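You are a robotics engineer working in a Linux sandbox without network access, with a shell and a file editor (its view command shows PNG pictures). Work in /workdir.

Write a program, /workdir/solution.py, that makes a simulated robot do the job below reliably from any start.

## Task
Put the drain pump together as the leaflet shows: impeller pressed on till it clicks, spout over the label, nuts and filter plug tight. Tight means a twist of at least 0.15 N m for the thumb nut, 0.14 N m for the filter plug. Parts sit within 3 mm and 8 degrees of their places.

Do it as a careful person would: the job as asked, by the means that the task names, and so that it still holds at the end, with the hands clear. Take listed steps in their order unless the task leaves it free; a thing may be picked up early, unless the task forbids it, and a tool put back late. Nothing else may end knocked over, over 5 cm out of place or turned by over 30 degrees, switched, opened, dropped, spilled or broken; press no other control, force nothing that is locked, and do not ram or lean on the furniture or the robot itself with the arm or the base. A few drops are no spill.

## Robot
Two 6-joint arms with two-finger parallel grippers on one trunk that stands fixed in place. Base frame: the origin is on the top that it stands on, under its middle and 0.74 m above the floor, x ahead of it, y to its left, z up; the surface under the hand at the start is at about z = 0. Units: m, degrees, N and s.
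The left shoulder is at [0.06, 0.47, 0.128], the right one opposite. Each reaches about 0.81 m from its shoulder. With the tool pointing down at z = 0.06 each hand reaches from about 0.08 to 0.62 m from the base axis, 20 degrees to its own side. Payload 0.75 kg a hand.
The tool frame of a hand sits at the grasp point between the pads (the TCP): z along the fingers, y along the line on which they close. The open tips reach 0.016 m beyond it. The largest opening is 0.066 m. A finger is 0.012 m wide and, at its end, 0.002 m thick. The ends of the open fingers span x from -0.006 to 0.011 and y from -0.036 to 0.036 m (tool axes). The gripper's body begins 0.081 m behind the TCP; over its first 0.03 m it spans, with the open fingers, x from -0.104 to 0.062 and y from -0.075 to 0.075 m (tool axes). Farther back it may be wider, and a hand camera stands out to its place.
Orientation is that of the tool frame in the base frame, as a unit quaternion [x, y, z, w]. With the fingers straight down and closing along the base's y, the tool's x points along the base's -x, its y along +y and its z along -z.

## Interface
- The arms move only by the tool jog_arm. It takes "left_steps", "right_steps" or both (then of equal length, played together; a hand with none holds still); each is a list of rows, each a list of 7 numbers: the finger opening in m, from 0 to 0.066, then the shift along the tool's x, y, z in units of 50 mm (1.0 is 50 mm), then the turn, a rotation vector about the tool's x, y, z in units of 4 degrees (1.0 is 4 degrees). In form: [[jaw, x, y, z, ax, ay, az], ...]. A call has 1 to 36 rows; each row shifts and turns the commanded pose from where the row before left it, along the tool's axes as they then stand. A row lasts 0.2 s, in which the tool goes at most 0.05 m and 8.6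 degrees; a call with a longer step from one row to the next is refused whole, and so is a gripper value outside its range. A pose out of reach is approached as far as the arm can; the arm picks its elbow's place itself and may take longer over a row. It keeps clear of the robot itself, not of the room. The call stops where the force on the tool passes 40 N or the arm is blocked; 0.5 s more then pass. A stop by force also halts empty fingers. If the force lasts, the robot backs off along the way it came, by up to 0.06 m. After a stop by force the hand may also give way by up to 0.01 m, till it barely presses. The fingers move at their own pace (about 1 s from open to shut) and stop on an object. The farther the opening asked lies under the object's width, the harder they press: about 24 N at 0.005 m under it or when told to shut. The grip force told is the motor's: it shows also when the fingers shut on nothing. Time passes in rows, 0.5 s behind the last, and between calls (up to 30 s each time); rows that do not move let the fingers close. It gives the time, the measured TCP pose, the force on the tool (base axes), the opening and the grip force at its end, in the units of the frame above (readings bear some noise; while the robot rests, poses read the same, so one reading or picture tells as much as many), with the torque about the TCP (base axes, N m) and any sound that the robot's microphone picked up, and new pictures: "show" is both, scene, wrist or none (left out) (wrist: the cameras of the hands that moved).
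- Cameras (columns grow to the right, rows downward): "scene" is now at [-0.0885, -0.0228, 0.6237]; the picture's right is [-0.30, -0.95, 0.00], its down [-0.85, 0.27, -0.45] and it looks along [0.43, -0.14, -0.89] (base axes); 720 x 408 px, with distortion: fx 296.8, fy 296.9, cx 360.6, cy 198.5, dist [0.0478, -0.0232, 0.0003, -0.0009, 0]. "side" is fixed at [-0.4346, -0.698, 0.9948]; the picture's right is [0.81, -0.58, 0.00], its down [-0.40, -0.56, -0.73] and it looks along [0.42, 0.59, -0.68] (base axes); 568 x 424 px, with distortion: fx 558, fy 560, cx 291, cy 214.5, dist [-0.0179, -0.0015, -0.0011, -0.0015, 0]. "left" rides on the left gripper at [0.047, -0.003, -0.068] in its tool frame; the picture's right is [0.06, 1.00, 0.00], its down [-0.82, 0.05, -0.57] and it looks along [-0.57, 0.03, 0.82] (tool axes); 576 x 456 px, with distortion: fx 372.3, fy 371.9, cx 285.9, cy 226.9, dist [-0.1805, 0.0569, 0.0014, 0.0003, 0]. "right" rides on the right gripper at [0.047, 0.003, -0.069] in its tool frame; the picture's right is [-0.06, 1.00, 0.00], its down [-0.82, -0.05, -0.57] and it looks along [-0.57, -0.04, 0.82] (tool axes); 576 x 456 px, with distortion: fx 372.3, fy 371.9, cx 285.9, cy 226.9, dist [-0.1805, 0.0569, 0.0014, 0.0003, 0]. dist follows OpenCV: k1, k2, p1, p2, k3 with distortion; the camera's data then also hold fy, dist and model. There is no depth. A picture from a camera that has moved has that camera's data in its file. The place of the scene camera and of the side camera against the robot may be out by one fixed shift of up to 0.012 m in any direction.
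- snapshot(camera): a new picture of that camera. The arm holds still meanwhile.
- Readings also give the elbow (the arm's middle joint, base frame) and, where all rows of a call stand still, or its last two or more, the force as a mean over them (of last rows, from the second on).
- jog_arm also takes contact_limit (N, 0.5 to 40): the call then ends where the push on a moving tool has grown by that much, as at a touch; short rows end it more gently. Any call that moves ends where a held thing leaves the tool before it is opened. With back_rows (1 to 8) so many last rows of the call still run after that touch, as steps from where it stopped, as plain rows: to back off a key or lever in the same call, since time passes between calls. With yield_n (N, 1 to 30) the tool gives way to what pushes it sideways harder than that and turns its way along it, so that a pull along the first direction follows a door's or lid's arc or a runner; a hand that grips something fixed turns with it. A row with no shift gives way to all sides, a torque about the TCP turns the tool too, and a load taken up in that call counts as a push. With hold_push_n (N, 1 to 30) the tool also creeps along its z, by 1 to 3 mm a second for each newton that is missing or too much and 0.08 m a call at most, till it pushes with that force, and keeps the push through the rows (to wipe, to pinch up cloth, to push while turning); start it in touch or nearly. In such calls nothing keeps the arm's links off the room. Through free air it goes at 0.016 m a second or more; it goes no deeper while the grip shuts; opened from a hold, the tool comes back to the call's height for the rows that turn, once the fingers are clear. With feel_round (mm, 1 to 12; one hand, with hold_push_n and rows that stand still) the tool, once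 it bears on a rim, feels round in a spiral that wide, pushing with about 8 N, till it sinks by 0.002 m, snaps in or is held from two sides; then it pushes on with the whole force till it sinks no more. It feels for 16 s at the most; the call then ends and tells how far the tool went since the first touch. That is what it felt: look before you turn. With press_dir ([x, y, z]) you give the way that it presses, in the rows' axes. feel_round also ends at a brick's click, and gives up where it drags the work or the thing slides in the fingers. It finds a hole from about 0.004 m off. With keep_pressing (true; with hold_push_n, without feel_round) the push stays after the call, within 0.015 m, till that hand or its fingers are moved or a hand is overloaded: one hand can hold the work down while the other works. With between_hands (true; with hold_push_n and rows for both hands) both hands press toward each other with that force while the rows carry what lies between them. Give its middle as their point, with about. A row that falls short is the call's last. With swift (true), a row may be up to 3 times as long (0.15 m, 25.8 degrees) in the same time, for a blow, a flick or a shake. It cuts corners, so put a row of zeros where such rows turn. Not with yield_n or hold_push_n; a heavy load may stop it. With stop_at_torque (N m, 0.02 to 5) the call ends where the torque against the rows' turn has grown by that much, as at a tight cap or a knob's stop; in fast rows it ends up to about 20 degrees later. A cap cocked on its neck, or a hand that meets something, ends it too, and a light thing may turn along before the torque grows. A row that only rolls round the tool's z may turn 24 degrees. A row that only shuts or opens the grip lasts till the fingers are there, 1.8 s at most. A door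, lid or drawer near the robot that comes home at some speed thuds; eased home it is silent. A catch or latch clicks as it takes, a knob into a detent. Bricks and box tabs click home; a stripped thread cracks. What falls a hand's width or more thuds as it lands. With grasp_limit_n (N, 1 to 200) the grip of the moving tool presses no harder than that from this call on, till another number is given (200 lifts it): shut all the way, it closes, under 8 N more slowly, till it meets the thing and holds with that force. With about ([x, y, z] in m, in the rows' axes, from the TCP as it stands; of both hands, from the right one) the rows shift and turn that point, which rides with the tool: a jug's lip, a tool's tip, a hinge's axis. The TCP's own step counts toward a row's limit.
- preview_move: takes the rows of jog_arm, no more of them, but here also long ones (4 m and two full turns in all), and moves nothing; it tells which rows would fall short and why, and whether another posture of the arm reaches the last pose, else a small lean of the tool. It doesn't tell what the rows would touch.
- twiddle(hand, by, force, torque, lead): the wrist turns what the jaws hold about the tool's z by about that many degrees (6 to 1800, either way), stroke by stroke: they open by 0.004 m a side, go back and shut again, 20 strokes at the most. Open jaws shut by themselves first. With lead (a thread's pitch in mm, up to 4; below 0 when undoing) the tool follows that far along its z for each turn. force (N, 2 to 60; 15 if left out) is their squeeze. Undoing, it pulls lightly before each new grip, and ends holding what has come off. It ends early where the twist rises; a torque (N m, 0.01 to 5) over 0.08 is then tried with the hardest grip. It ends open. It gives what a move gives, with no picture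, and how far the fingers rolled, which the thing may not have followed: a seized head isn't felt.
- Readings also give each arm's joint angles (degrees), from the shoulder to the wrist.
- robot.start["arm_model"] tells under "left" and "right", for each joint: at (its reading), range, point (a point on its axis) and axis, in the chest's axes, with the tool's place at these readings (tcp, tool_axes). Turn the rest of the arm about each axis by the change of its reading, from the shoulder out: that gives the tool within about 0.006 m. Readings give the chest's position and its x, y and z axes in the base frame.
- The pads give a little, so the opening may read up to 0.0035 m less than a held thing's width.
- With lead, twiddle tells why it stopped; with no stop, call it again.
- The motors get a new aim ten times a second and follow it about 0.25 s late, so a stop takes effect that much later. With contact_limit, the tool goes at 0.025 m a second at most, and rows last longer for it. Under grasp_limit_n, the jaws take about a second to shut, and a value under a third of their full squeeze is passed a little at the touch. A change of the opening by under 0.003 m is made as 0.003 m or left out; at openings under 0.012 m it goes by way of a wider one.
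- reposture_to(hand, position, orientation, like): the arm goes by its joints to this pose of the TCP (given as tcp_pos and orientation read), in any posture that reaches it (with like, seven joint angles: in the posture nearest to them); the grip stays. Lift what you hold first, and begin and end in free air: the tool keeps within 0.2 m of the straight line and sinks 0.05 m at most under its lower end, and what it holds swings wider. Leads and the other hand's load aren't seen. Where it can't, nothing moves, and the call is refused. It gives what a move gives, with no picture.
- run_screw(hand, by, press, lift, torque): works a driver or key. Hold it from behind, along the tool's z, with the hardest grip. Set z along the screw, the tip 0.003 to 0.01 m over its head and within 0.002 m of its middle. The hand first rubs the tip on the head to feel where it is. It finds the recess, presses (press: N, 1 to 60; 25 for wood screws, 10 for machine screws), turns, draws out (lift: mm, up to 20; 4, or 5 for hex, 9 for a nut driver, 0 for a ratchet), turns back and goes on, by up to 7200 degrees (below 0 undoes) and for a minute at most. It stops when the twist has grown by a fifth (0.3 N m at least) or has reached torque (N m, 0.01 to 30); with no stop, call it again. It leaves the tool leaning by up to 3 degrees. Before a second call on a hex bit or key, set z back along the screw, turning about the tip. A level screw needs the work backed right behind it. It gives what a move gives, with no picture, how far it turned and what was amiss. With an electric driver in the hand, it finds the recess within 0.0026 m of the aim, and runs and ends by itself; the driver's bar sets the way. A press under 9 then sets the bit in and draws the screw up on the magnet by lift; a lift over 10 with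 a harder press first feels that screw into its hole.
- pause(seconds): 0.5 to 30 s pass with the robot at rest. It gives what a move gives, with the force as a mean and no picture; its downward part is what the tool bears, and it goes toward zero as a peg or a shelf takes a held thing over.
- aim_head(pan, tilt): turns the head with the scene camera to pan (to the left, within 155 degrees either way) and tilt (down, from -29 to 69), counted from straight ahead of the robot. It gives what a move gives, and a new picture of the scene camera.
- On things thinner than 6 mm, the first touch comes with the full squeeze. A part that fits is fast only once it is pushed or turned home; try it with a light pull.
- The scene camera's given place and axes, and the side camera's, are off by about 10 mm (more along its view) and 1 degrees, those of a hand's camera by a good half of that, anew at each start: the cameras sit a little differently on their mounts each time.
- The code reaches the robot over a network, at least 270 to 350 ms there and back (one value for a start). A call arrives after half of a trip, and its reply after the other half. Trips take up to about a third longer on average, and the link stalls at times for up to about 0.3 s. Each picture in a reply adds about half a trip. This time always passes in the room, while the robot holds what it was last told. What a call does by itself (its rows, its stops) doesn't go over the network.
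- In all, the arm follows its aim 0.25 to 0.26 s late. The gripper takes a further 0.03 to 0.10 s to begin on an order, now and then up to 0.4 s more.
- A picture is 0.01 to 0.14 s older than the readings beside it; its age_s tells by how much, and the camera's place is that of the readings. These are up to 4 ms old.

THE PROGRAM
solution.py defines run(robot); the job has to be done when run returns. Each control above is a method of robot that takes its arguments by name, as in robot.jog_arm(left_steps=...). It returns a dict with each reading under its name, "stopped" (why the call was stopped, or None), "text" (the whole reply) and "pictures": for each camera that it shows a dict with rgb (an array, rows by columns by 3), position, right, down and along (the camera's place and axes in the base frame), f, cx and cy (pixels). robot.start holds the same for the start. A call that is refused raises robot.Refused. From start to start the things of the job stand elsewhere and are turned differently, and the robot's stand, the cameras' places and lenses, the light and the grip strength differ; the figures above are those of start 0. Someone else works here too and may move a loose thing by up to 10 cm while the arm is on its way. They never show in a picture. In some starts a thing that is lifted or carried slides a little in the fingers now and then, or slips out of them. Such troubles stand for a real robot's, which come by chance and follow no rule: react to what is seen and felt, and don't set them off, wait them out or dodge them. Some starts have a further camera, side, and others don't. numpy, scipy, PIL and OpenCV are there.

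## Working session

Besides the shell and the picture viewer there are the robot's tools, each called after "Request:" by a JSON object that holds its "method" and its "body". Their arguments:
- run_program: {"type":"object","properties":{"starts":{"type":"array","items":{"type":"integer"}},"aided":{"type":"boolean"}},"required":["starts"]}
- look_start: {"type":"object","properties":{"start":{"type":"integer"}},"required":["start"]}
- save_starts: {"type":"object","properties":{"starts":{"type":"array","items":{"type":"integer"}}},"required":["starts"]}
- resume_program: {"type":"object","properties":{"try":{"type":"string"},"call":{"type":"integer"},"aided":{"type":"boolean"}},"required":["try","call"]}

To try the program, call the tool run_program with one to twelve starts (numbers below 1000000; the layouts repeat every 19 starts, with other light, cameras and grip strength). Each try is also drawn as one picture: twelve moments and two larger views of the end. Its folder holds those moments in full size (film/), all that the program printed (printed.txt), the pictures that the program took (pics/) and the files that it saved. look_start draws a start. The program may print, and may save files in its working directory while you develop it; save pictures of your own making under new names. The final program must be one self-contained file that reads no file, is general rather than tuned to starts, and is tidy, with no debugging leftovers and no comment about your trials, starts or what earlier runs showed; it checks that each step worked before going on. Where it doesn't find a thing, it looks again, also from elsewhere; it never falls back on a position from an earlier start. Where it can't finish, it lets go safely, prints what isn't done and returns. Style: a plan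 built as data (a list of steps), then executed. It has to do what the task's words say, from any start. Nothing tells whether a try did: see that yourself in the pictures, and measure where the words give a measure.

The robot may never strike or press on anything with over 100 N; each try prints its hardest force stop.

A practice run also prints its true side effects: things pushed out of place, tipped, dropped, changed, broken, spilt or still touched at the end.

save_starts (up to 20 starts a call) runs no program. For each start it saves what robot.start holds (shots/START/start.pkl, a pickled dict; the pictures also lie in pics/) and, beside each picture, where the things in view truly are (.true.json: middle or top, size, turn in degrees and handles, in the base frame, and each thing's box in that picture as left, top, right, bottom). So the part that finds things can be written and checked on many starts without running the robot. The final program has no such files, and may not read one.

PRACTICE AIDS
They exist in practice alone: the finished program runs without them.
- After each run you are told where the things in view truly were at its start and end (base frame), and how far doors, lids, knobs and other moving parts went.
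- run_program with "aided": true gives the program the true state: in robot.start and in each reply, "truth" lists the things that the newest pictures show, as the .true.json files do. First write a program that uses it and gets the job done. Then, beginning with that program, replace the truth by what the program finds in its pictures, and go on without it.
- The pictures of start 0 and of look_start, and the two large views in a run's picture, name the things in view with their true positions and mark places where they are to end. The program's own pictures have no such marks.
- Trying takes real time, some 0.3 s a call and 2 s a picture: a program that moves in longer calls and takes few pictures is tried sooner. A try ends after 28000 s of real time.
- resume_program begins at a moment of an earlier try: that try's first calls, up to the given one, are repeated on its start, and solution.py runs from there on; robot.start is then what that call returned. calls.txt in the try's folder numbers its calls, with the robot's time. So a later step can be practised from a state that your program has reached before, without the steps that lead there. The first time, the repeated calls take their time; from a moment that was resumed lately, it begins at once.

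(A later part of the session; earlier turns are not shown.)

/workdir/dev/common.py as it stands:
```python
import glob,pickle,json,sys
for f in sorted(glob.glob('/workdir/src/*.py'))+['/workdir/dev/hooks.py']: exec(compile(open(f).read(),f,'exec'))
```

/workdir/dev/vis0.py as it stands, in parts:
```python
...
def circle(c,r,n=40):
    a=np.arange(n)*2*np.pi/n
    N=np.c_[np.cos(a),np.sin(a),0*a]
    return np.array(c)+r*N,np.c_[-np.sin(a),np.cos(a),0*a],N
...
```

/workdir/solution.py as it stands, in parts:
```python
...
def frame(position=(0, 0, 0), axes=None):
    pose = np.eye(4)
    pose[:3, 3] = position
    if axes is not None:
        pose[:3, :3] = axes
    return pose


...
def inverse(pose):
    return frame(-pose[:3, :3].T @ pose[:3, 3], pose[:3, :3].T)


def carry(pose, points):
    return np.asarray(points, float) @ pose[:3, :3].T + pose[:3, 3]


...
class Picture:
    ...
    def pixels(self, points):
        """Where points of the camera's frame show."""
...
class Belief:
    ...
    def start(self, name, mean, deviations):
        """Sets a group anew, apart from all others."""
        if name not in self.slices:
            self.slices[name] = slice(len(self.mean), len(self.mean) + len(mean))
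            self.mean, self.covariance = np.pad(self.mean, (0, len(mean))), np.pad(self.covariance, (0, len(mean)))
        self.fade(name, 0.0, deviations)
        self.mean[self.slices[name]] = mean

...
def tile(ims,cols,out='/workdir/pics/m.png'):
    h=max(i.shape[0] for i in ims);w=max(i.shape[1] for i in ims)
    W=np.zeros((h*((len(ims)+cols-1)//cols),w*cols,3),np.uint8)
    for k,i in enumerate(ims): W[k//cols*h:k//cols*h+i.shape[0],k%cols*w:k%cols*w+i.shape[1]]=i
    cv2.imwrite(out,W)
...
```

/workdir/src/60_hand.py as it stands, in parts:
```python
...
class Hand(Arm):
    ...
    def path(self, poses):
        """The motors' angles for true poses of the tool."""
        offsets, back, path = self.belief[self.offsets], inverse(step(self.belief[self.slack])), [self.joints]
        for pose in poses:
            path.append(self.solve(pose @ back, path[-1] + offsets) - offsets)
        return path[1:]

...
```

```bash
cd /workdir && for r in runs/038_*; do echo $r; grep -E "placed (bearing|gasket)|TROUBLE" $r/log.txt | cut -c1-150; done
```

```text
runs/038_start20
[120] placed bearing plate [-0.47  0.18  0.2  -0.07 -1.09  0.  ] TRUE rel [-1.  0.] z [56. 69.] yaw -101.0 tilt 0
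[293] placed gasket [-0.99 -0.97  0.87 -1.93 -0.14 -0.  ] TRUE rel [0. 1.] z [56. 62.] yaw 169.0 tilt 0
runs/038_start21
[130] placed bearing plate [-0.99  0.09  0.51  0.1  -0.67  0.  ] TRUE rel [0. 0.] z [56. 69.] yaw -95.0 tilt 0
[342] placed gasket [-1.18 -0.61  0.7  -2.02 -0.14 -0.  ] TRUE rel [0. 1.] z [56. 62.] yaw 177.0 tilt 0
runs/038_start22
[122] placed bearing plate [-0.45 -0.48 -0.03  0.47 -1.03  0.  ] TRUE rel [ 0. -1.] z [56. 69.] yaw -70.0 tilt 0
[224] TROUBLE press the impeller on till it clicks the impeller is not where it was
[339] placed gasket [-0.87  0.06  0.48 -1.44 -0.26  0.  ] TRUE rel [1. 1.] z [56. 62.] yaw -162.0 tilt 0
[437] TROUBLE pass the left nut to the left hand the left nut has slipped out of the fingers
[449] TROUBLE pass the left nut to the left hand the left nut is not where it was
[461] TROUBLE pass the left nut to the left hand the left nut is not where it was
[494] TROUBLE pass the left nut to the left hand the left nut is not in sight
[506] TROUBLE pass the left nut to the left hand the left nut is not where it was
[518] TROUBLE pass the left nut to the left hand the left nut is not where it was
runs/038_start23
[122] placed bearing plate [-0.91 -0.06  0.35 -0.26 -0.97  0.  ] TRUE rel [-1.  0.] z [56. 69.] yaw -73.0 tilt 0
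[315] placed gasket [-0.93 -0.06  0.08 -0.39  0.01 -0.  ] TRUE rel [0. 1.] z [56. 62.] yaw -159.0 tilt 0
runs/038_start25
[120] placed bearing plate [-0.86 -0.41  2.34 -3.46  4.74 -0.  ] TRUE rel [0. 0.] z [55. 75.] yaw -83.0 tilt 7
[123] placed bearing plate [-1.26 -0.2   3.11 -3.88  4.74  0.  ] TRUE rel [0. 0.] z [55. 75.] yaw -83.0 tilt 7
[123] TROUBLE put the bearing plate on the bearing plate is not at its place
[129] placed bearing plate [-1.01 -0.39  2.69 -3.56  4.8  -0.  ] TRUE rel [0. 0.] z [55. 75.] yaw -83.0 tilt 7
[132] placed bearing plate [-1.13 -0.21  2.99 -3.86  4.81  0.  ] TRUE rel [0. 0.] z [55. 75.] yaw -83.0 tilt 7
[183] placed bearing plate [-0.82 -0.2   0.35  0.47 -0.66  0.  ] TRUE rel [0. 0.] z [56. 69.] yaw -75.0 tilt 0
[371] placed gasket [-1.01  0.4  -0.47  0.02  0.03  0.  ] TRUE rel [1. 1.] z [56. 62.] yaw -172.0 tilt 0
[458] TROUBLE pass the left nut to the left hand the left nut has slipped out of the fingers
[512] TROUBLE pass the left nut to the left hand the fingers have not closed on the left nut
runs/038_start27
[125] placed bearing plate [-0.35  0.11  0.48 -0.06 -1.15  0.  ] TRUE rel [0. 0.] z [56. 69.] yaw -80.0 tilt 0
[330] placed gasket [-0.83  1.35  2.56 -3.57 -3.02  0.  ] TRUE rel [2. 2.] z [55. 69.] yaw -167.0 tilt 5
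[333] placed gasket [-0.94  1.42  2.34 -3.36 -3.21  0.  ] TRUE rel [2. 2.] z [55. 69.] yaw -167.0 tilt 5
[333] TROUBLE lay the gasket on the gasket is not at its place
[339] placed gasket [ 1.36  0.63  2.58 -2.65  3.74  0.  ] TRUE rel [2. 2.] z [55. 69.] yaw -167.0 tilt 5
[342] placed gasket [ 1.44  0.86  2.48 -2.92  3.66  0.  ] TRUE rel [2. 2.] z [55. 69.] yaw -167.0 tilt 5
[366] TROUBLE lay the gasket on stopped in row 6 (left hand): the force on the tool passed its limit at 40 N (the readings are from after the stop); t
[372] placed gasket [ 1.42  0.63  2.51 -2.21  3.89  0.  ] TRUE rel [1. 1.] z [55. 69.] yaw -167.0 tilt 5
[375] placed gasket [ 1.44  0.79  2.42 -2.89  3.76 -0.  ] TRUE rel [1. 1.] z [55. 69.] yaw -167.0 tilt 5
[391] TROUBLE lay the gasket on stopped in row 4 (left hand): the force on the tool passed its limit at 42 N (the readings are from after the stop); t
[397] placed gasket [ 1.38  0.49  2.55 -2.18  4.02 -0.  ] TRUE rel [1. 1.] z [55. 69.] yaw -167.0 tilt 5
[400] placed gasket [ 1.39  0.74  2.49 -2.8   3.58  0.  ] TRUE rel [1. 1.] z [55. 69.] yaw -167.0 tilt 5
[412] TROUBLE lay the gasket on stopped in row 5 (left hand): the force on the tool passed its limit at 43 N (the readings are from after the stop); t
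[418] placed gasket [ 0.53  0.3   2.1  -2.15  3.38  0.  ] TRUE rel [1. 1.] z [55. 67.] yaw -167.0 tilt 4
[421] placed gasket [ 0.59  0.4   2.01 -2.36  2.92 -0.  ] TRUE rel [1. 1.] z [55. 67.] yaw -167.0 tilt 4
[437] TROUBLE lay the gasket on stopped in row 4 (left hand): the force on the tool passed its limit at 42 N (the readings are from after the stop); t
[443] placed gasket [ 0.48  0.14  2.14 -1.91  3.29  0.  ] TRUE rel [1. 1.] z [55. 67.] yaw -167.0 tilt 4
[446] placed gasket [ 0.67  0.35  1.83 -2.41  2.92 -0.  ] TRUE rel [1. 1.] z [55. 67.] yaw -167.0 tilt 4
runs/038_start28
[132] placed bearing plate [-0.22  0.16  0.21 -0.53 -0.84 -0.  ] TRUE rel [0. 0.] z [56. 69.] yaw -106.0 tilt 0
[312] placed gasket [-0.94 -0.98  0.   -0.26  0.19 -0.  ] TRUE rel [0. 1.] z [56. 62.] yaw 165.0 tilt 0
runs/038_start30
[118] placed bearing plate [-0.95 -0.11  0.76  0.25 -0.56 -0.  ] TRUE rel [0. 0.] z [56. 69.] yaw -94.0 tilt 0
[310] placed gasket [-0.76 -0.17  0.31 -1.5  -0.08 -0.  ] TRUE rel [1. 0.] z [56. 62.] yaw 176.0 tilt 0
runs/038_start34
[66] TROUBLE put the rotor in the rotor is not at its place
[108] TROUBLE put the rotor in the rotor is not in sight
[206] placed bearing plate [-0.58 -0.71  0.59  0.43 -1.39 -0.  ] TRUE rel [ 0. -1.] z [56. 69.] yaw -73.0 tilt 0
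[467] placed gasket [-0.69 -0.72  0.29 -0.46  0.04 -0.  ] TRUE rel [-1.  1.] z [56. 62.] yaw -171.0 tilt 0
runs/038_start35
[122] placed bearing plate [-0.64 -0.54  0.23  0.26 -0.62 -0.  ] TRUE rel [-1. -1.] z [56. 69.] yaw -77.0 tilt 0
[321] placed gasket [-0.55  0.22 -0.31 -0.47 -0.71 -0.  ] TRUE rel [0. 0.] z [56. 62.] yaw -179.0 tilt 0
runs/038_start37
[134] placed bearing plate [-0.41  0.39  0.23 -0.51 -0.69  0.  ] TRUE rel [0. 0.] z [56. 69.] yaw -89.0 tilt 0
[315] placed gasket [-0.49  0.62  0.04 -0.48  0.39  0.  ] TRUE rel [1. 1.] z [56. 62.] yaw -179.0 tilt 0
runs/038_start38
[139] placed bearing plate [ 0.23  0.1  -0.03 -0.24 -0.48  0.  ] TRUE rel [0. 1.] z [56. 69.] yaw -101.0 tilt 0
[355] placed gasket [-1.18 -0.31 -0.69  0.26 -0.67  0.  ] TRUE rel [-1.  2.] z [56. 62.] yaw 168.0 tilt 0
```

```bash
cd /workdir && grep -E "hook|placed (bearing|gasket)|TROUBLE" runs/038_start27/log.txt | cut -c1-190 | head -30; python3 - <<'E'
import json
d=json.load(open('/workdir/shots/0/pics/000_scene.true.json')) if __import__('os').path.exists('/workdir/shots/0/pics/000_scene.true.json') else None
print(d)
E
ls shots | head -30; ls shots/0 shots/0/pics
```

```text
[116] hook load [-1.47 -0.1  62.21] tilt [4.51 0.95] F [-2.8, 5.5, -1.2] w 20.80 TRUE rel [-1.  0.] z [60. 76.] yaw -80.0 tilt 4
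[119] hook load [-1.   -0.73 58.17] tilt [4.58 1.01] F [-0.2, -1.8, 1.7] w 20.80 TRUE rel [0. 0.] z [56. 73.] yaw -80.0 tilt 5
[120] hook load [ 0.38 -0.16 58.  ] tilt [4.73 0.86] F [-2.9, 3.7, 1.6] w 20.80 TRUE rel [1. 0.] z [56. 72.] yaw -80.0 tilt 5
[125] placed bearing plate [-0.35  0.11  0.48 -0.06 -1.15  0.  ] TRUE rel [0. 0.] z [56. 69.] yaw -80.0 tilt 0
[321] hook load [ 1.36 -2.11 65.2 ] tilt [ 4.43 -7.28] F [-4.4, 7.4, -0.9] w 6.80 TRUE rel [ 1. -3.] z [58. 78.] yaw -169.0 tilt 9
[324] hook load [ 2.49 -1.63 61.05] tilt [ 4.   -7.24] F [2.7, -1.7, 6.4] w 6.80 TRUE rel [ 2. -3.] z [54. 74.] yaw -170.0 tilt 9
[325] hook load [ 2.07  1.04 60.95] tilt [ 3.88 -6.55] F [8.5, -11.5, -1.0] w 6.80 TRUE rel [2. 0.] z [54. 74.] yaw -169.0 tilt 8
[330] placed gasket [-0.83  1.35  2.56 -3.57 -3.02  0.  ] TRUE rel [2. 2.] z [55. 69.] yaw -167.0 tilt 5
[333] placed gasket [-0.94  1.42  2.34 -3.36 -3.21  0.  ] TRUE rel [2. 2.] z [55. 69.] yaw -167.0 tilt 5
[333] TROUBLE lay the gasket on the gasket is not at its place
[339] placed gasket [ 1.36  0.63  2.58 -2.65  3.74  0.  ] TRUE rel [2. 2.] z [55. 69.] yaw -167.0 tilt 5
[342] placed gasket [ 1.44  0.86  2.48 -2.92  3.66  0.  ] TRUE rel [2. 2.] z [55. 69.] yaw -167.0 tilt 5
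[366] TROUBLE lay the gasket on stopped in row 6 (left hand): the force on the tool passed its limit at 40 N (the readings are from after the stop); the commanded pose is now the measured on
[372] placed gasket [ 1.42  0.63  2.51 -2.21  3.89  0.  ] TRUE rel [1. 1.] z [55. 69.] yaw -167.0 tilt 5
[375] placed gasket [ 1.44  0.79  2.42 -2.89  3.76 -0.  ] TRUE rel [1. 1.] z [55. 69.] yaw -167.0 tilt 5
[391] TROUBLE lay the gasket on stopped in row 4 (left hand): the force on the tool passed its limit at 42 N (the readings are from after the stop); the commanded pose is now the measured on
[397] placed gasket [ 1.38  0.49  2.55 -2.18  4.02 -0.  ] TRUE rel [1. 1.] z [55. 69.] yaw -167.0 tilt 5
[400] placed gasket [ 1.39  0.74  2.49 -2.8   3.58  0.  ] TRUE rel [1. 1.] z [55. 69.] yaw -167.0 tilt 5
[412] TROUBLE lay the gasket on stopped in row 5 (left hand): the force on the tool passed its limit at 43 N (the readings are from after the stop); the commanded pose is now the measured on
[418] placed gasket [ 0.53  0.3   2.1  -2.15  3.38  0.  ] TRUE rel [1. 1.] z [55. 67.] yaw -167.0 tilt 4
[421] placed gasket [ 0.59  0.4   2.01 -2.36  2.92 -0.  ] TRUE rel [1. 1.] z [55. 67.] yaw -167.0 tilt 4
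[437] TROUBLE lay the gasket on stopped in row 4 (left hand): the force on the tool passed its limit at 42 N (the readings are from after the stop); the commanded pose is now the measured on
[443] placed gasket [ 0.48  0.14  2.14 -1.91  3.29  0.  ] TRUE rel [1. 1.] z [55. 67.] yaw -167.0 tilt 4
[446] placed gasket [ 0.67  0.35  1.83 -2.41  2.92 -0.  ] TRUE rel [1. 1.] z [55. 67.] yaw -167.0 tilt 4
{'time_s': 0.0, 'things': [{'name': 'pump motor', 'centre': [0.19, -0.032, 0.044], 'size': [0.15, 0.11, 0.087], 'yaw': -101.0, 'tilt': 0, 'foot_top_z': [0.0, 0.087], 'box': [294, 185, 363, 240]}, {'name': 'rotor', 'centre': [0.23, 0.15, 0.041], 'size': [0.02, 0.02, 0.06], 'yaw': -90.0, 'tilt': 0, 'foot_top_z': [0.011, 0.071], 'box': [230, 204, 246, 220]}, {'name': 'bearing plate', 'centre': [0.13, 0.26, 0.018], 'size': [0.043, 0.043, 0.013], 'yaw': -90.0, 'tilt': 0, 'foot_top_z': [0.011, 0.024], 'box': [180, 265, 203, 287]}, {'name': 'shaft seal', 'centre': [0.13, 0.2, 0.016], 'size': [0.019, 0.019, 0.009], 'yaw': -90.0, 'tilt': 0, 'foot_top_z': [0.011, 0.02], 'box': [217, 262, 228, 272]}, {'name': 'gasket ring', 'centre': [0.23, 0.245, 0.022], 'size': [0.069, 0.069, 0.006], 'yaw': -90.0, 'tilt': 0, 'foot_top_z': [0.019, 0.025], 'box': [177, 212, 213, 244]}, {'name': 'pump housing', 'centre': [0.227, -0.27, 0.044], 'size': [0.124, 0.091, 0.066], 'yaw': -90.0, 'tilt': 0, 'foot_top_z': [0.011, 0.077], 'box': [393, 144, 444, 185]}, {'name': 'impeller', 'centre': [0.13, 0.14, 0.018], 'size': [0.038, 0.038, 0.014], 'yaw': -90.0, 'tilt': 0, 'foot_top_z': [0.011, 0.025], 'box': [242, 248, 262, 267]}, {'name': 'thumb nut', 'centre': [0.125, -0.25, 0.019], 'size': [0.025, 0.025, 0.015], 'yaw': 0.0, 'tilt': 0, 'foot_top_z': [0.011, 0.026], 'box': [423, 203, 435, 215]}, {'name': 'thumb nut',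 'centre': [0.125, -0.305, 0.019], 'size': [0.025, 0.025, 0.015], 'yaw': 0.0, 'tilt': 0, 'foot_top_z': [0.011, 0.026], 'box': [446, 197, 459, 208]}, {'name': 'filter plug', 'centre': [0.13, -0.185, 0.036], 'size': [0.044, 0.044, 0.042], 'yaw': 0.0, 'tilt': 0, 'foot_top_z': [0.015, 0.057], 'box': [392, 199, 413, 220]}, {'name': 'pump leaflet', 'centre': [0.403, 0.309, 0.133], 'size': [0.42, 0.193, 0.265], 'yaw': -89.0, 'tilt': 0, 'foot_top_z': [0.0, 0.265], 'box': [-15, 41, 263, 235]}, {'name': 'rotor board', 'centre': [0.18, 0.2, 0.012], 'size': [0.2, 0.2, 0.023], 'yaw': -90.0, 'tilt': 0, 'foot_top_z': [0.0, 0.023], 'box': [170, 193, 278, 308]}, {'name': 'housing board', 'centre': [0.18, -0.24, 0.021], 'size': [0.2, 0.2, 0.041], 'yaw': -90.0, 'tilt': 0, 'foot_top_z': [0.0, 0.041], 'box': [361, 148, 474, 245]}]}
0
1
10
11
12
13
14
15
16
17
18
2
3
4
5
6
7
8
9
shots/0:
pics
start.pkl

shots/0/pics:
000_left.json
000_left.png
000_left.true.json
000_right.json
000_right.png
000_right.true.json
000_scene.json
000_scene.png
000_scene.true.json
000_side.json
000_side.png
000_side.true.json
```

```bash
cd /workdir && for r in 25 20 21 28 38; do echo $r; grep -E "hook load|lower|enter" runs/038_start$r/log.txt | grep -E "hook" | cut -c1-150; done; cat dev/rp.py dev/replay.py dev/sub.py ov.py
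```

```text
25
[111] hook load [-1.   -0.33 62.1 ] tilt [4.89 0.68] F [-1.4, 5.1, -0.3] w 20.80 TRUE rel [0. 0.] z [60. 77.] yaw -83.0 tilt 5
[114] hook load [-0.52 -0.48 59.22] tilt [4.83 0.87] F [0.8, -0.3, 12.8] w 20.80 TRUE rel [0. 0.] z [56. 75.] yaw -83.0 tilt 8
[115] hook load [-0.29 -0.36 58.85] tilt [4.93 0.85] F [-0.9, 0.2, 4.6] w 20.80 TRUE rel [1. 0.] z [56. 75.] yaw -83.0 tilt 8
[174] hook load [-1.3  -0.26 62.02] tilt [4.87 0.93] F [-0.4, 0.9, 1.1] w 20.70 TRUE rel [-1.  0.] z [60. 76.] yaw -76.0 tilt 5
[177] hook load [-1.01 -0.43 59.49] tilt [5.09 1.13] F [0.0, -1.4, 6.7] w 20.60 TRUE rel [0. 0.] z [56. 74.] yaw -75.0 tilt 7
[178] hook load [ 0.61  0.07 59.08] tilt [4.98 0.69] F [-3.0, 5.2, 0.4] w 20.60 TRUE rel [2. 0.] z [56. 74.] yaw -75.0 tilt 7
[362] hook load [ 0.82 -1.09 65.46] tilt [ 3.95 -7.57] F [-1.8, 5.9, -1.0] w 6.90 TRUE rel [ 1. -1.] z [59. 78.] yaw -172.0 tilt 9
[365] hook load [ 0.36 -1.66 60.59] tilt [ 3.93 -7.73] F [-0.7, -0.1, 2.6] w 6.90 TRUE rel [ 1. -2.] z [55. 74.] yaw -172.0 tilt 9
[366] hook load [ 0.66  1.19 60.74] tilt [ 3.99 -7.21] F [2.0, -8.6, 0.3] w 6.90 TRUE rel [1. 1.] z [55. 74.] yaw -172.0 tilt 8
20
[111] hook load [-1.45  0.6  63.32] tilt [ 5.   -0.97] F [-2.2, 7.0, -1.3] w 20.90 TRUE rel [-1.  0.] z [61. 78.] yaw -101.0 tilt 5
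[114] hook load [-0.86  0.06 58.93] tilt [ 4.8  -0.52] F [1.8, -2.4, 4.3] w 20.90 TRUE rel [-1.  0.] z [56. 74.] yaw -101.0 tilt 7
[115] hook load [ 0.41 -0.5  58.87] tilt [ 4.87 -0.83] F [-1.2, 5.5, 1.0] w 20.90 TRUE rel [ 0. -1.] z [56. 75.] yaw -101.0 tilt 7
[284] hook load [-0.28 -1.46 66.31] tilt [ 1.82 -8.37] F [-0.8, 6.6, -0.8] w 6.80 TRUE rel [-1. -3.] z [59. 79.] yaw 170.0 tilt 9
[287] hook load [-0.51 -2.68 62.28] tilt [ 1.78 -8.24] F [0.9, -3.2, 12.6] w 6.80 TRUE rel [-1. -3.] z [55. 75.] yaw 170.0 tilt 9
[288] hook load [-0.69  0.84 62.42] tilt [ 1.65 -7.66] F [1.1, -8.6, 2.4] w 6.80 TRUE rel [-1.  0.] z [56. 74.] yaw 170.0 tilt 8
21
[121] hook load [-0.55  0.76 61.92] tilt [ 4.84 -0.26] F [-1.4, 5.9, -1.1] w 20.70 TRUE rel [1. 1.] z [60. 76.] yaw -94.0 tilt 5
[124] hook load [-0.76  0.08 57.96] tilt [ 4.81 -0.3 ] F [0.4, -1.6, 2.8] w 20.70 TRUE rel [0. 0.] z [56. 73.] yaw -94.0 tilt 5
[125] hook load [-0.06 -0.84 57.82] tilt [ 4.98 -0.53] F [-2.3, 6.0, 1.4] w 20.70 TRUE rel [ 1. -1.] z [56. 73.] yaw -95.0 tilt 5
[333] hook load [-0.71 -0.77 64.31] tilt [ 2.02 -8.34] F [-1.6, 6.8, -0.9] w 6.80 TRUE rel [ 0. -1.] z [57. 77.] yaw 178.0 tilt 9
[336] hook load [-0.98 -1.5  62.7 ] tilt [ 2.42 -8.33] F [-1.7, 3.7, 7.7] w 6.80 TRUE rel [-1. -2.] z [56. 76.] yaw 177.0 tilt 9
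[337] hook load [ 0.07  0.92 62.44] tilt [ 2.1  -7.65] F [1.0, -7.5, 0.9] w 6.80 TRUE rel [0. 0.] z [56. 75.] yaw 177.0 tilt 8
28
[123] hook load [-0.85  1.34 61.44] tilt [ 4.89 -1.31] F [-1.8, 6.4, -1.2] w 20.90 TRUE rel [0. 1.] z [59. 76.] yaw -106.0 tilt 5
[126] hook load [-0.28  0.17 57.94] tilt [ 4.76 -1.08] F [0.1, -0.9, 4.8] w 20.90 TRUE rel [1. 0.] z [56. 72.] yaw -106.0 tilt 4
[127] hook load [ 0.27 -0.14 58.08] tilt [ 4.87 -1.15] F [-2.7, 6.6, 1.9] w 20.90 TRUE rel [ 1. -1.] z [56. 72.] yaw -106.0 tilt 4
[303] hook load [-2.35 -1.54 62.93] tilt [ 0.72 -8.31] F [-1.5, 7.2, -0.8] w 6.70 TRUE rel [-2. -3.] z [57. 76.] yaw 166.0 tilt 9
[306] hook load [-1.41 -1.83 60.87] tilt [ 0.71 -8.28] F [-1.7, 5.7, 5.1] w 6.70 TRUE rel [-1. -3.] z [55. 74.] yaw 165.0 tilt 9
[307] hook load [-0.24  1.46 61.14] tilt [ 0.8  -8.26] F [1.6, -8.4, -0.3] w 6.70 TRUE rel [-1.  0.] z [55. 74.] yaw 165.0 tilt 9
38
[130] hook load [-0.4   1.14 61.26] tilt [ 4.67 -0.95] F [-2.8, 8.1, -1.4] w 20.70 TRUE rel [0. 1.] z [59. 76.] yaw -101.0 tilt 5
[133] hook load [-0.14 -0.24 58.01] tilt [ 4.63 -0.94] F [-1.1, -1.7, 2.9] w 20.70 TRUE rel [0. 0.] z [56. 73.] yaw -100.0 tilt 5
[134] hook load [ 0.11 -0.2  57.96] tilt [ 4.77 -1.08] F [-1.2, 1.2, 2.8] w 20.70 TRUE rel [0. 0.] z [56. 72.] yaw -100.0 tilt 5
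[346] hook load [-0.62 -2.9  65.69] tilt [ 1.41 -8.17] F [-1.7, 10.4, -2.0] w 6.80 TRUE rel [-1. -3.] z [59. 79.] yaw 168.0 tilt 8
[349] hook load [-0.49 -1.75 60.83] tilt [ 1.34 -8.25] F [1.7, -4.5, -0.4] w 6.80 TRUE rel [-1. -1.] z [55. 74.] yaw 168.0 tilt 9
[350] hook load [-0.18  1.04 60.74] tilt [ 1.31 -7.97] F [3.9, -15.7, 0.1] w 6.80 TRUE rel [-1.  1.] z [55. 74.] yaw 169.0 tilt 8
# rp.py RUN STOP [grep] : replays a run offline with the present sources
exec(open('/workdir/dev/replay.py').read())
import re
pat=sys.argv[3] if len(sys.argv)>3 else '.'
def note(*a):
    t=f"[{len(DEV['calls'])}] "+' '.join(f'{x:.2f}' if isinstance(x,(float,np.floating)) else str(x) for x in a)
    if re.search(pat,t): print(t[:190])
def checkpoint(*a): pass
for n in sys.argv[1].split(','):
    DEV['calls']=[];t=time.time();print('==',n)
    try: run(Recorder(Fake(n,int(sys.argv[2]))))
    except (Done,AssertionError) as e: print('end',e,round(time.time()-t))
exec(open('/workdir/dev/common.py').read())
import glob,sys
DEV['out']='/tmp/rp';os.makedirs('/tmp/rp',exist_ok=True)
class Done(BaseException): pass
class Fake:
    class Refused(Exception): pass
    def __init__(s,n,stop=10**9):
        s.dir=glob.glob(f'/workdir/runs/{n}' if '_' in str(n) else f'/workdir/runs/{int(n):03d}_*')[0];s.start,s.calls=pickle.load(open(s.dir+'/rec.pkl','rb'));s.start=unpack(s.start);s.i=0;s.stop=stop
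    def __getattr__(s,name):
        if name.startswith('__'): raise AttributeError(name)
        def call(**k):
            if s.i>=min(s.stop,len(s.calls)): raise Done()
            n,_,r=s.calls[s.i];s.i+=1
            assert n==name,(s.i,n,name)
            if isinstance(r,str): raise s.Refused(r)
            return unpack(r)
        return call
def job_at(n,state,call):
    """the job as saved at a checkpoint, with the readings and picture of a later call of run n"""
    f=Fake(n);job=restore(state,Recorder(f))
    for _,_,r in f.calls[:call]:
        if not isinstance(r,str):
            job.link.reply={**job.link.reply,**r}
            for l in job.link.listeners: l()
    data=unpack(f.calls[call-1][2])['pictures'];cam=list(data)[0];p=Picture(data[cam])
    if cam in job.hands: job.hands[cam].mask(p)
    return job,p
def sub(path,old,new,count=1):
    path='/workdir/'+path if not path.startswith('/') else path
    s=open(path).read();assert s.count(old)>=1,(path,old);open(path,'w').write(s.replace(old,new,count))
import sys,cv2,numpy as np,glob
# ov.py run cols n1 n2 ... (crop to the middle unless cols is negative)
d=glob.glob(f"/workdir/runs/{sys.argv[1]}" if "_" in sys.argv[1] else f"/workdir/runs/{int(sys.argv[1]):03d}_*")[0];cols=int(sys.argv[2]);ims=[]
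for n in sys.argv[3:]:
    im=cv2.imread(f'{d}/ov_{int(n):04d}.jpg')
    if cols>0: top=im[:22,:440].copy();im=im[130:570,140:580].copy();im[:22]=top
    ims.append(im)
cols=abs(cols);h=max(i.shape[0] for i in ims);w=max(i.shape[1] for i in ims)
W=np.zeros((h*((len(ims)+cols-1)//cols),w*cols,3),np.uint8)
for k,i in enumerate(ims): W[k//cols*h:k//cols*h+i.shape[0],k%cols*w:k%cols*w+i.shape[1]]=i
cv2.imwrite('/workdir/pics/m.png',W)
```

```bash
cd /workdir && for r in runs/039_*; do echo $r; grep -E "EVENT" $r/log.txt | cut -c1-170; done; grep -h DROP runs/039_*/log.txt | awk '{print $3,$4,$0}' | sed -E 's/.*DROP (.*) u (\S+) foot (\S+) from (\[[^]]*\]) \(array\((\[[^]]*\])\), ([0-9]+).*/\1 \2 \4 \5 \6/' | sort | awk '{printf "%s | ", $0} NR%2==0{print ""}' | cut -c1-200
```

```text
runs/039_start20
[148] EVENT left nut the left nut has slipped out of the fingers [125.09 -89.39 125.33] (array([ 146., -127.,   19.]), 180)
runs/039_start22
[207] EVENT housing the housing is not where it was [ 362.77 -234.12   99.67] (array([ 326., -159.,   44.]), 0)
[279] EVENT left nut the left nut has slipped out of the fingers [ 251.6  -168.57  125.15] (array([ 239., -200.,   19.]), 0)
[782] EVENT seal the seal is not in sight [225.21 146.11 174.37] (array([227., 250.,  16.]), 0)
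runs/039_start25
[607] EVENT bearing plate the bearing plate has slipped out of the fingers [ 81.76 309.66  82.27] (array([ 80., 308.,  18.]), 0)
[703] EVENT rotor the rotor has slipped out of the fingers [157.69  94.88 158.76] (array([161., 148.,  21.]), 65)
runs/039_start34
runs/039_start41
[964] EVENT filter plug the filter plug is not where it was [ 246.99 -141.85  115.94] (array([ 242., -136.,   36.]), 0)
runs/039_start42
[158] EVENT left nut stopped in row 5 (right hand): the force on the tool passed  [ 173.92 -162.04   42.31] (array([ 169., -150.,   19.]), 0)
[886] EVENT impeller the impeller is not in sight [175.1  150.46 176.53] (array([179., 189.,  18.]), 0)
runs/039_start43
[260] EVENT left nut the left nut has slipped out of the fingers [ 242.46 -174.41  125.04] (array([ 226., -201.,   19.]), 0)
runs/039_start44
[59] EVENT left nut the left nut is not where it was [  88.2  -185.26   51.09] (array([  93., -187.,   19.]), 0)
runs/039_start45
[847] EVENT seal the seal is not in sight [123.6   99.35 180.07] (array([129., 200.,  16.]), 0)
runs/039_start46
[126] EVENT housing the housing has slipped out of the fingers [ 345.01 -172.51  170.32] (array([ 364., -217.,   44.]), 0)
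[286] EVENT left nut the left nut is not where it was [ 250.87 -264.55   86.91] (array([ 298., -226.,   19.]), 0)
[318] EVENT housing the housing has slipped out of the fingers [ 380.16 -208.08  176.12] (array([ 385., -215.,   44.]), 0)
bearing plate 0.00 [ 71.7  309.09] [ 78., 309.,  18.] 0 | bearing plate 0.05 [ 80.5  298.68] [ 79., 312.,  18.] 0 | 
bearing plate 0.14 [236.46 267.06] [230., 298.,  18.] 0 | bearing plate 0.19 [ 95.38 260.95] [ 85., 285.,  18.] 0 | 
bearing plate 0.32 [155.64 178.94] [145., 206.,  24.] 19 | bearing plate 0.33 [242.39 212.81] [236., 238.,  25.] 20 | 
bearing plate 0.36 [249.84 199.38] [240., 226.,  23.] 16 | bearing plate 0.53 [112.63 159.14] [108., 183.,  25.] 24 | 
bearing plate 0.54 [192.42 165.11] [187., 190.,  31.] 8 | bearing plate 0.67 [249.39 116.59] [241., 139.,  17.] 31 | 
filter plug 0.06 [ 104.88 -112.86] [ 101., -122.,   36.] 0 | filter plug 0.16 [  95.67 -111.52] [  75., -189.,   32.] 180 | 
filter plug 0.26 [249.52 -96.06] [265., -72.,  24.] 171 | filter plug 0.46 [120.17 -53.77] [ 94., -36.,  22.] 86 | 
filter plug 0.69 [249.21 -24.89] [245., -45.,  73.] 21 | filter plug 0.74 [131.35   1.15] [239.,  81.,  19.] 71 | 
filter plug 0.76 [200.27   8.51] [118.,  -6.,  21.] 180 | filter plug 0.79 [187.27 -37.29] [ -11., -118.,   19.] 72 | 
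filter plug [955] DROP filter plug u 0.81 foot 106.37 from [279.97 -11.51] None | gasket 0.20 [308.08 271.74] [317., 267.,  26.] 15 | 
gasket 0.23 [159.36 268.3 ] [169., 262.,  19.] 9 | gasket 0.23 [267.75 266.97] [268., 262.,  19.] 9 | 
gasket 0.38 [220.12 183.19] [219., 177.,  21.] 12 | gasket 0.39 [301.35 221.58] [302., 222.,  21.] 12 | 
gasket 0.40 [164.77 219.43] [167., 215.,  21.] 12 | gasket 0.63 [159.14 169.98] [160., 161.,  18.] 20 | 
gasket 0.71 [271.   135.37] [274., 138.,  18.] 7 | gasket 0.80 [146.2  110.98] [150., 109.,  44.] 34 | 
gasket u [823] DROP gasket u 0.51 foot 108.48 from [306.33 183.35] None | housing 0.22 [ 240.69 -205.48] [ 239., -232.,   44.] 0 | 
housing 0.35 [ 172.38 -111.35] [ 368., -143.,   29.] 121 | housing 0.44 [ 338.98 -106.92] [ 343., -136.,   44.] 0 | 
housing 0.60 [288.65 -49.67] [279., -70.,  68.] 27 | housing 0.70 [155.42 -14.64] [ 139., -193.,   51.] 98 | 
housing 0.71 [231.58 -33.32] [223., -63.,  68.] 26 | housing 0.73 [143.14 -43.61] [105., -79.,  36.] 121 | 
housing 0.84 [151.84 -14.09] [150., -38.,  88.] 19 | housing 0.85 [263.32 -11.  ] [263., -86.,  34.] 109 | 
housing u [865] DROP housing u 0.70 foot 107.21 from [306.23 -52.98] None | impeller 0.04 [236.02 182.89] [230., 187.,  18.] 0 | 
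impeller 0.08 [137.1  131.21] [127., 138.,  18.] 0 | impeller 0.10 [ 78.73 173.28] [ 80., 190.,  18.] 0 | 
impeller 0.15 [235.53 165.84] [228., 182.,  18.] 0 | impeller 0.41 [107.45 131.11] [47., 77.,  7.] 180 | 
impeller 0.54 [109.5  105.83] [105., 110.,  10.] 15 | impeller 0.77 [253.78  61.43] [227., 118.,  12.] 156 | 
impeller 0.84 [130.13  49.02] [65., 31., 10.] 11 | impeller u [795] DROP impeller u 0.28 foot 107.00 from [248.04 139.57] None | 
left nut 0.08 [  87.32 -173.66] [  80., -187.,   19.] 0 | left nut 0.11 [  96.21 -156.68] [  94., -181.,   19.] 0 | 
left nut 0.20 [ 246.19 -157.63] [ 244., -208.,   19.] 180 | left nut 0.22 [ 173.54 -240.14] [ 185., -262.,   23.] 90 | 
left nut 0.23 [ 180.28 -107.85] [ 187., -142.,   19.] 0 | left nut 0.64 [247.62 -76.96] [204., -48.,  11.] 26 | 
left nut 0.77 [127.41 -26.14] [129., -93.,  19.] 0 | left nut 0.85 [269.11 -12.88] [247., -99.,  19.] 0 | 
left nut [927] DROP left nut u 0.39 foot 105.90 from [ 255.62 -117.72] None | right nut 0.15 [ 140.65 -196.17] [ 140., -224.,   19.] 0 | 
right nut 0.26 [  92.39 -144.98] [ 146., -127.,   19.] 180 | right nut 0.31 [ 243.3  -135.04] [ 241., -144.,   65.] 0 | 
right nut 0.39 [ 110.19 -138.15] [ 154., -151.,   19.] 0 | right nut 0.42 [ 190.96 -119.12] [ 189., -145.,   22.] 33 | 
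right nut 0.55 [116.94 -87.03] [ 143., -120.,   19.] 180 | right nut 0.55 [254.11 -80.05] [247., -99.,  19.] 0 | 
right nut 0.57 [247.97 -94.1 ] [265., -76.,  12.] 90 | right nut 0.74 [182.27 -65.98] [172., -91.,   8.] 0 | 
right nut [897] DROP right nut u 0.34 foot 106.27 from [ 251.11 -161.92] None | rotor 0.06 [282.35 190.43] [283., 211.,  43.] 30 | 
rotor 0.08 [324.64 183.72] [324., 249.,  21.] 90 | rotor 0.23 [175.6  167.02] [211.,  98.,  10.] 90 | 
rotor 0.30 [312.32 146.77] [284., 104.,  10.] 90 | rotor 0.35 [223.33  97.83] [220.,  75.,  30.] 29 | 
rotor 0.35 [318.98 133.94] [320., 108.,  10.] 90 | rotor 0.60 [282.67  95.78] [296.,  89.,  10.] 90 | 
rotor 0.66 [152.39  86.58] [151., 144.,  14.] 81 | rotor 0.69 [139.31  82.96] [165., 149.,  15.] 80 | 
seal 0.08 [186.68 232.28] [180., 250.,  16.] 0 | seal 0.42 [ 92.37 157.42] [ 95., 178.,  16.] 0 | 
seal 0.69 [121.28  95.6 ] [157., 111.,   5.] 0 | seal 0.70 [120.18  93.47] [116., 173.,  16.] 0 | 
seal 0.71 [243.86  90.67] [ 93., 132.,   9.] 90 | seal 0.82 [130.21  86.21] [121., 102.,  61.] 0 | 
seal u [765] DROP seal u 0.59 foot 107.24 from [263.99 107.71] None | seal u [785] DROP seal u 0.75 foot 107.50 from [252.34  79.42] None | 
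```

```bash
cd /workdir && python3 - <<'E'
import cv2,numpy as np
ims=[cv2.resize(cv2.imread(f'shots/{s}/pics/000_scene.png'),(360,204),interpolation=cv2.INTER_AREA) for s in range(19)]
W=np.zeros((204*5,360*4,3),np.uint8)
for k,i in enumerate(ims): W[k//4*204:k//4*204+204,k%4*360:k%4*360+360]=i
cv2.imwrite('pics/m.png',W)
E
```

```text
(no output)
```

View /workdir/pics/m.png

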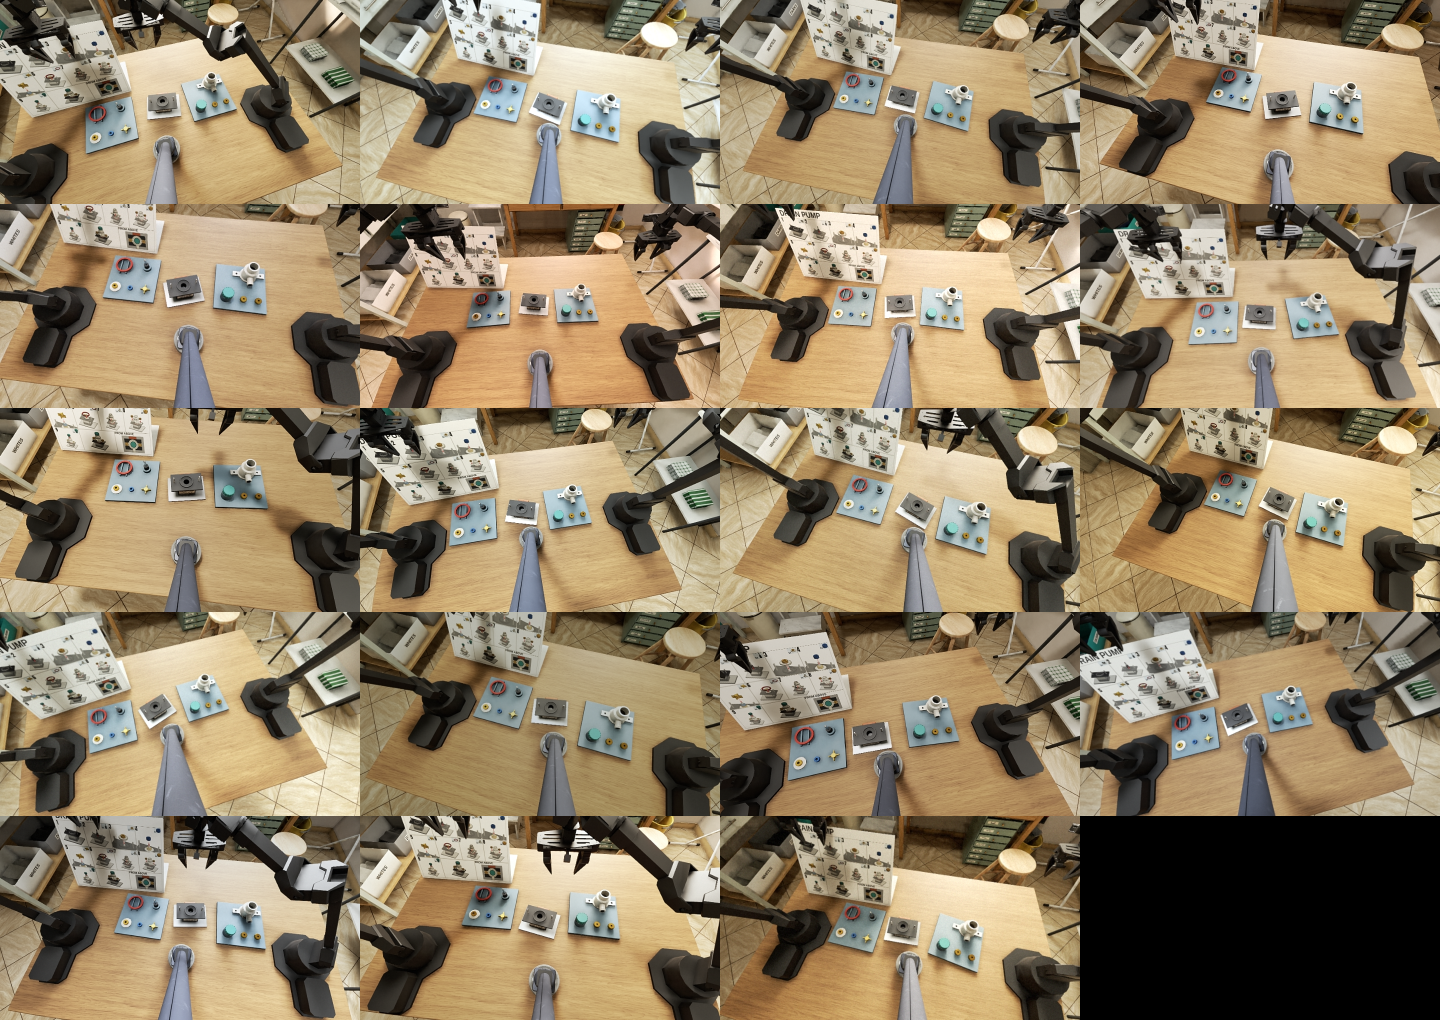

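```bash
cd /workdir && python3 - <<'E'
import cv2,numpy as np,glob,pickle,sys
sys.argv=sys.argv[:1]
exec(open('/workdir/solution.py').read())
ims=[]
for s in range(19):
    d=pickle.load(open(f'shots/{s}/start.pkl','rb'))
    if 'side' not in d['pictures']: continue
    p=Picture(d['pictures']['side'])
    for side in ('right',):
        pose=frame(1000*np.array(d[side+'_tcp_pos']),Rotation.from_quat(d[side+'_orientation']).as_matrix())
        px=p.pixels(carry(inverse(p.camera)@pose,np.array([0,0,-70.])))
        x,y=int(px[0]),int(px[1])
        if 70<x<498 and 70<y<354:
            im=cv2.resize(d['pictures']['side']['rgb'][y-70:y+70,x-70:x+70,::-1],None,fx=3,fy=3,interpolation=cv2.INTER_CUBIC)
            im=(255*(im/255.)**0.55).astype(np.uint8)
            for q in [(a,b,-81) for a in (-104,62) for b in (-75,75)]+[(47,0,-68),(0,0,16)]:
                u=(p.pixels(carry(inverse(p.camera)@pose,np.array(q,float)))-(x-70,y-70))*3
                cv2.circle(im,(int(u[0]),int(u[1])),3,(255,0,255),-1)
            ims.append(im)
print(len(ims));tile(ims[:6],3)
E
```

```text
6
```

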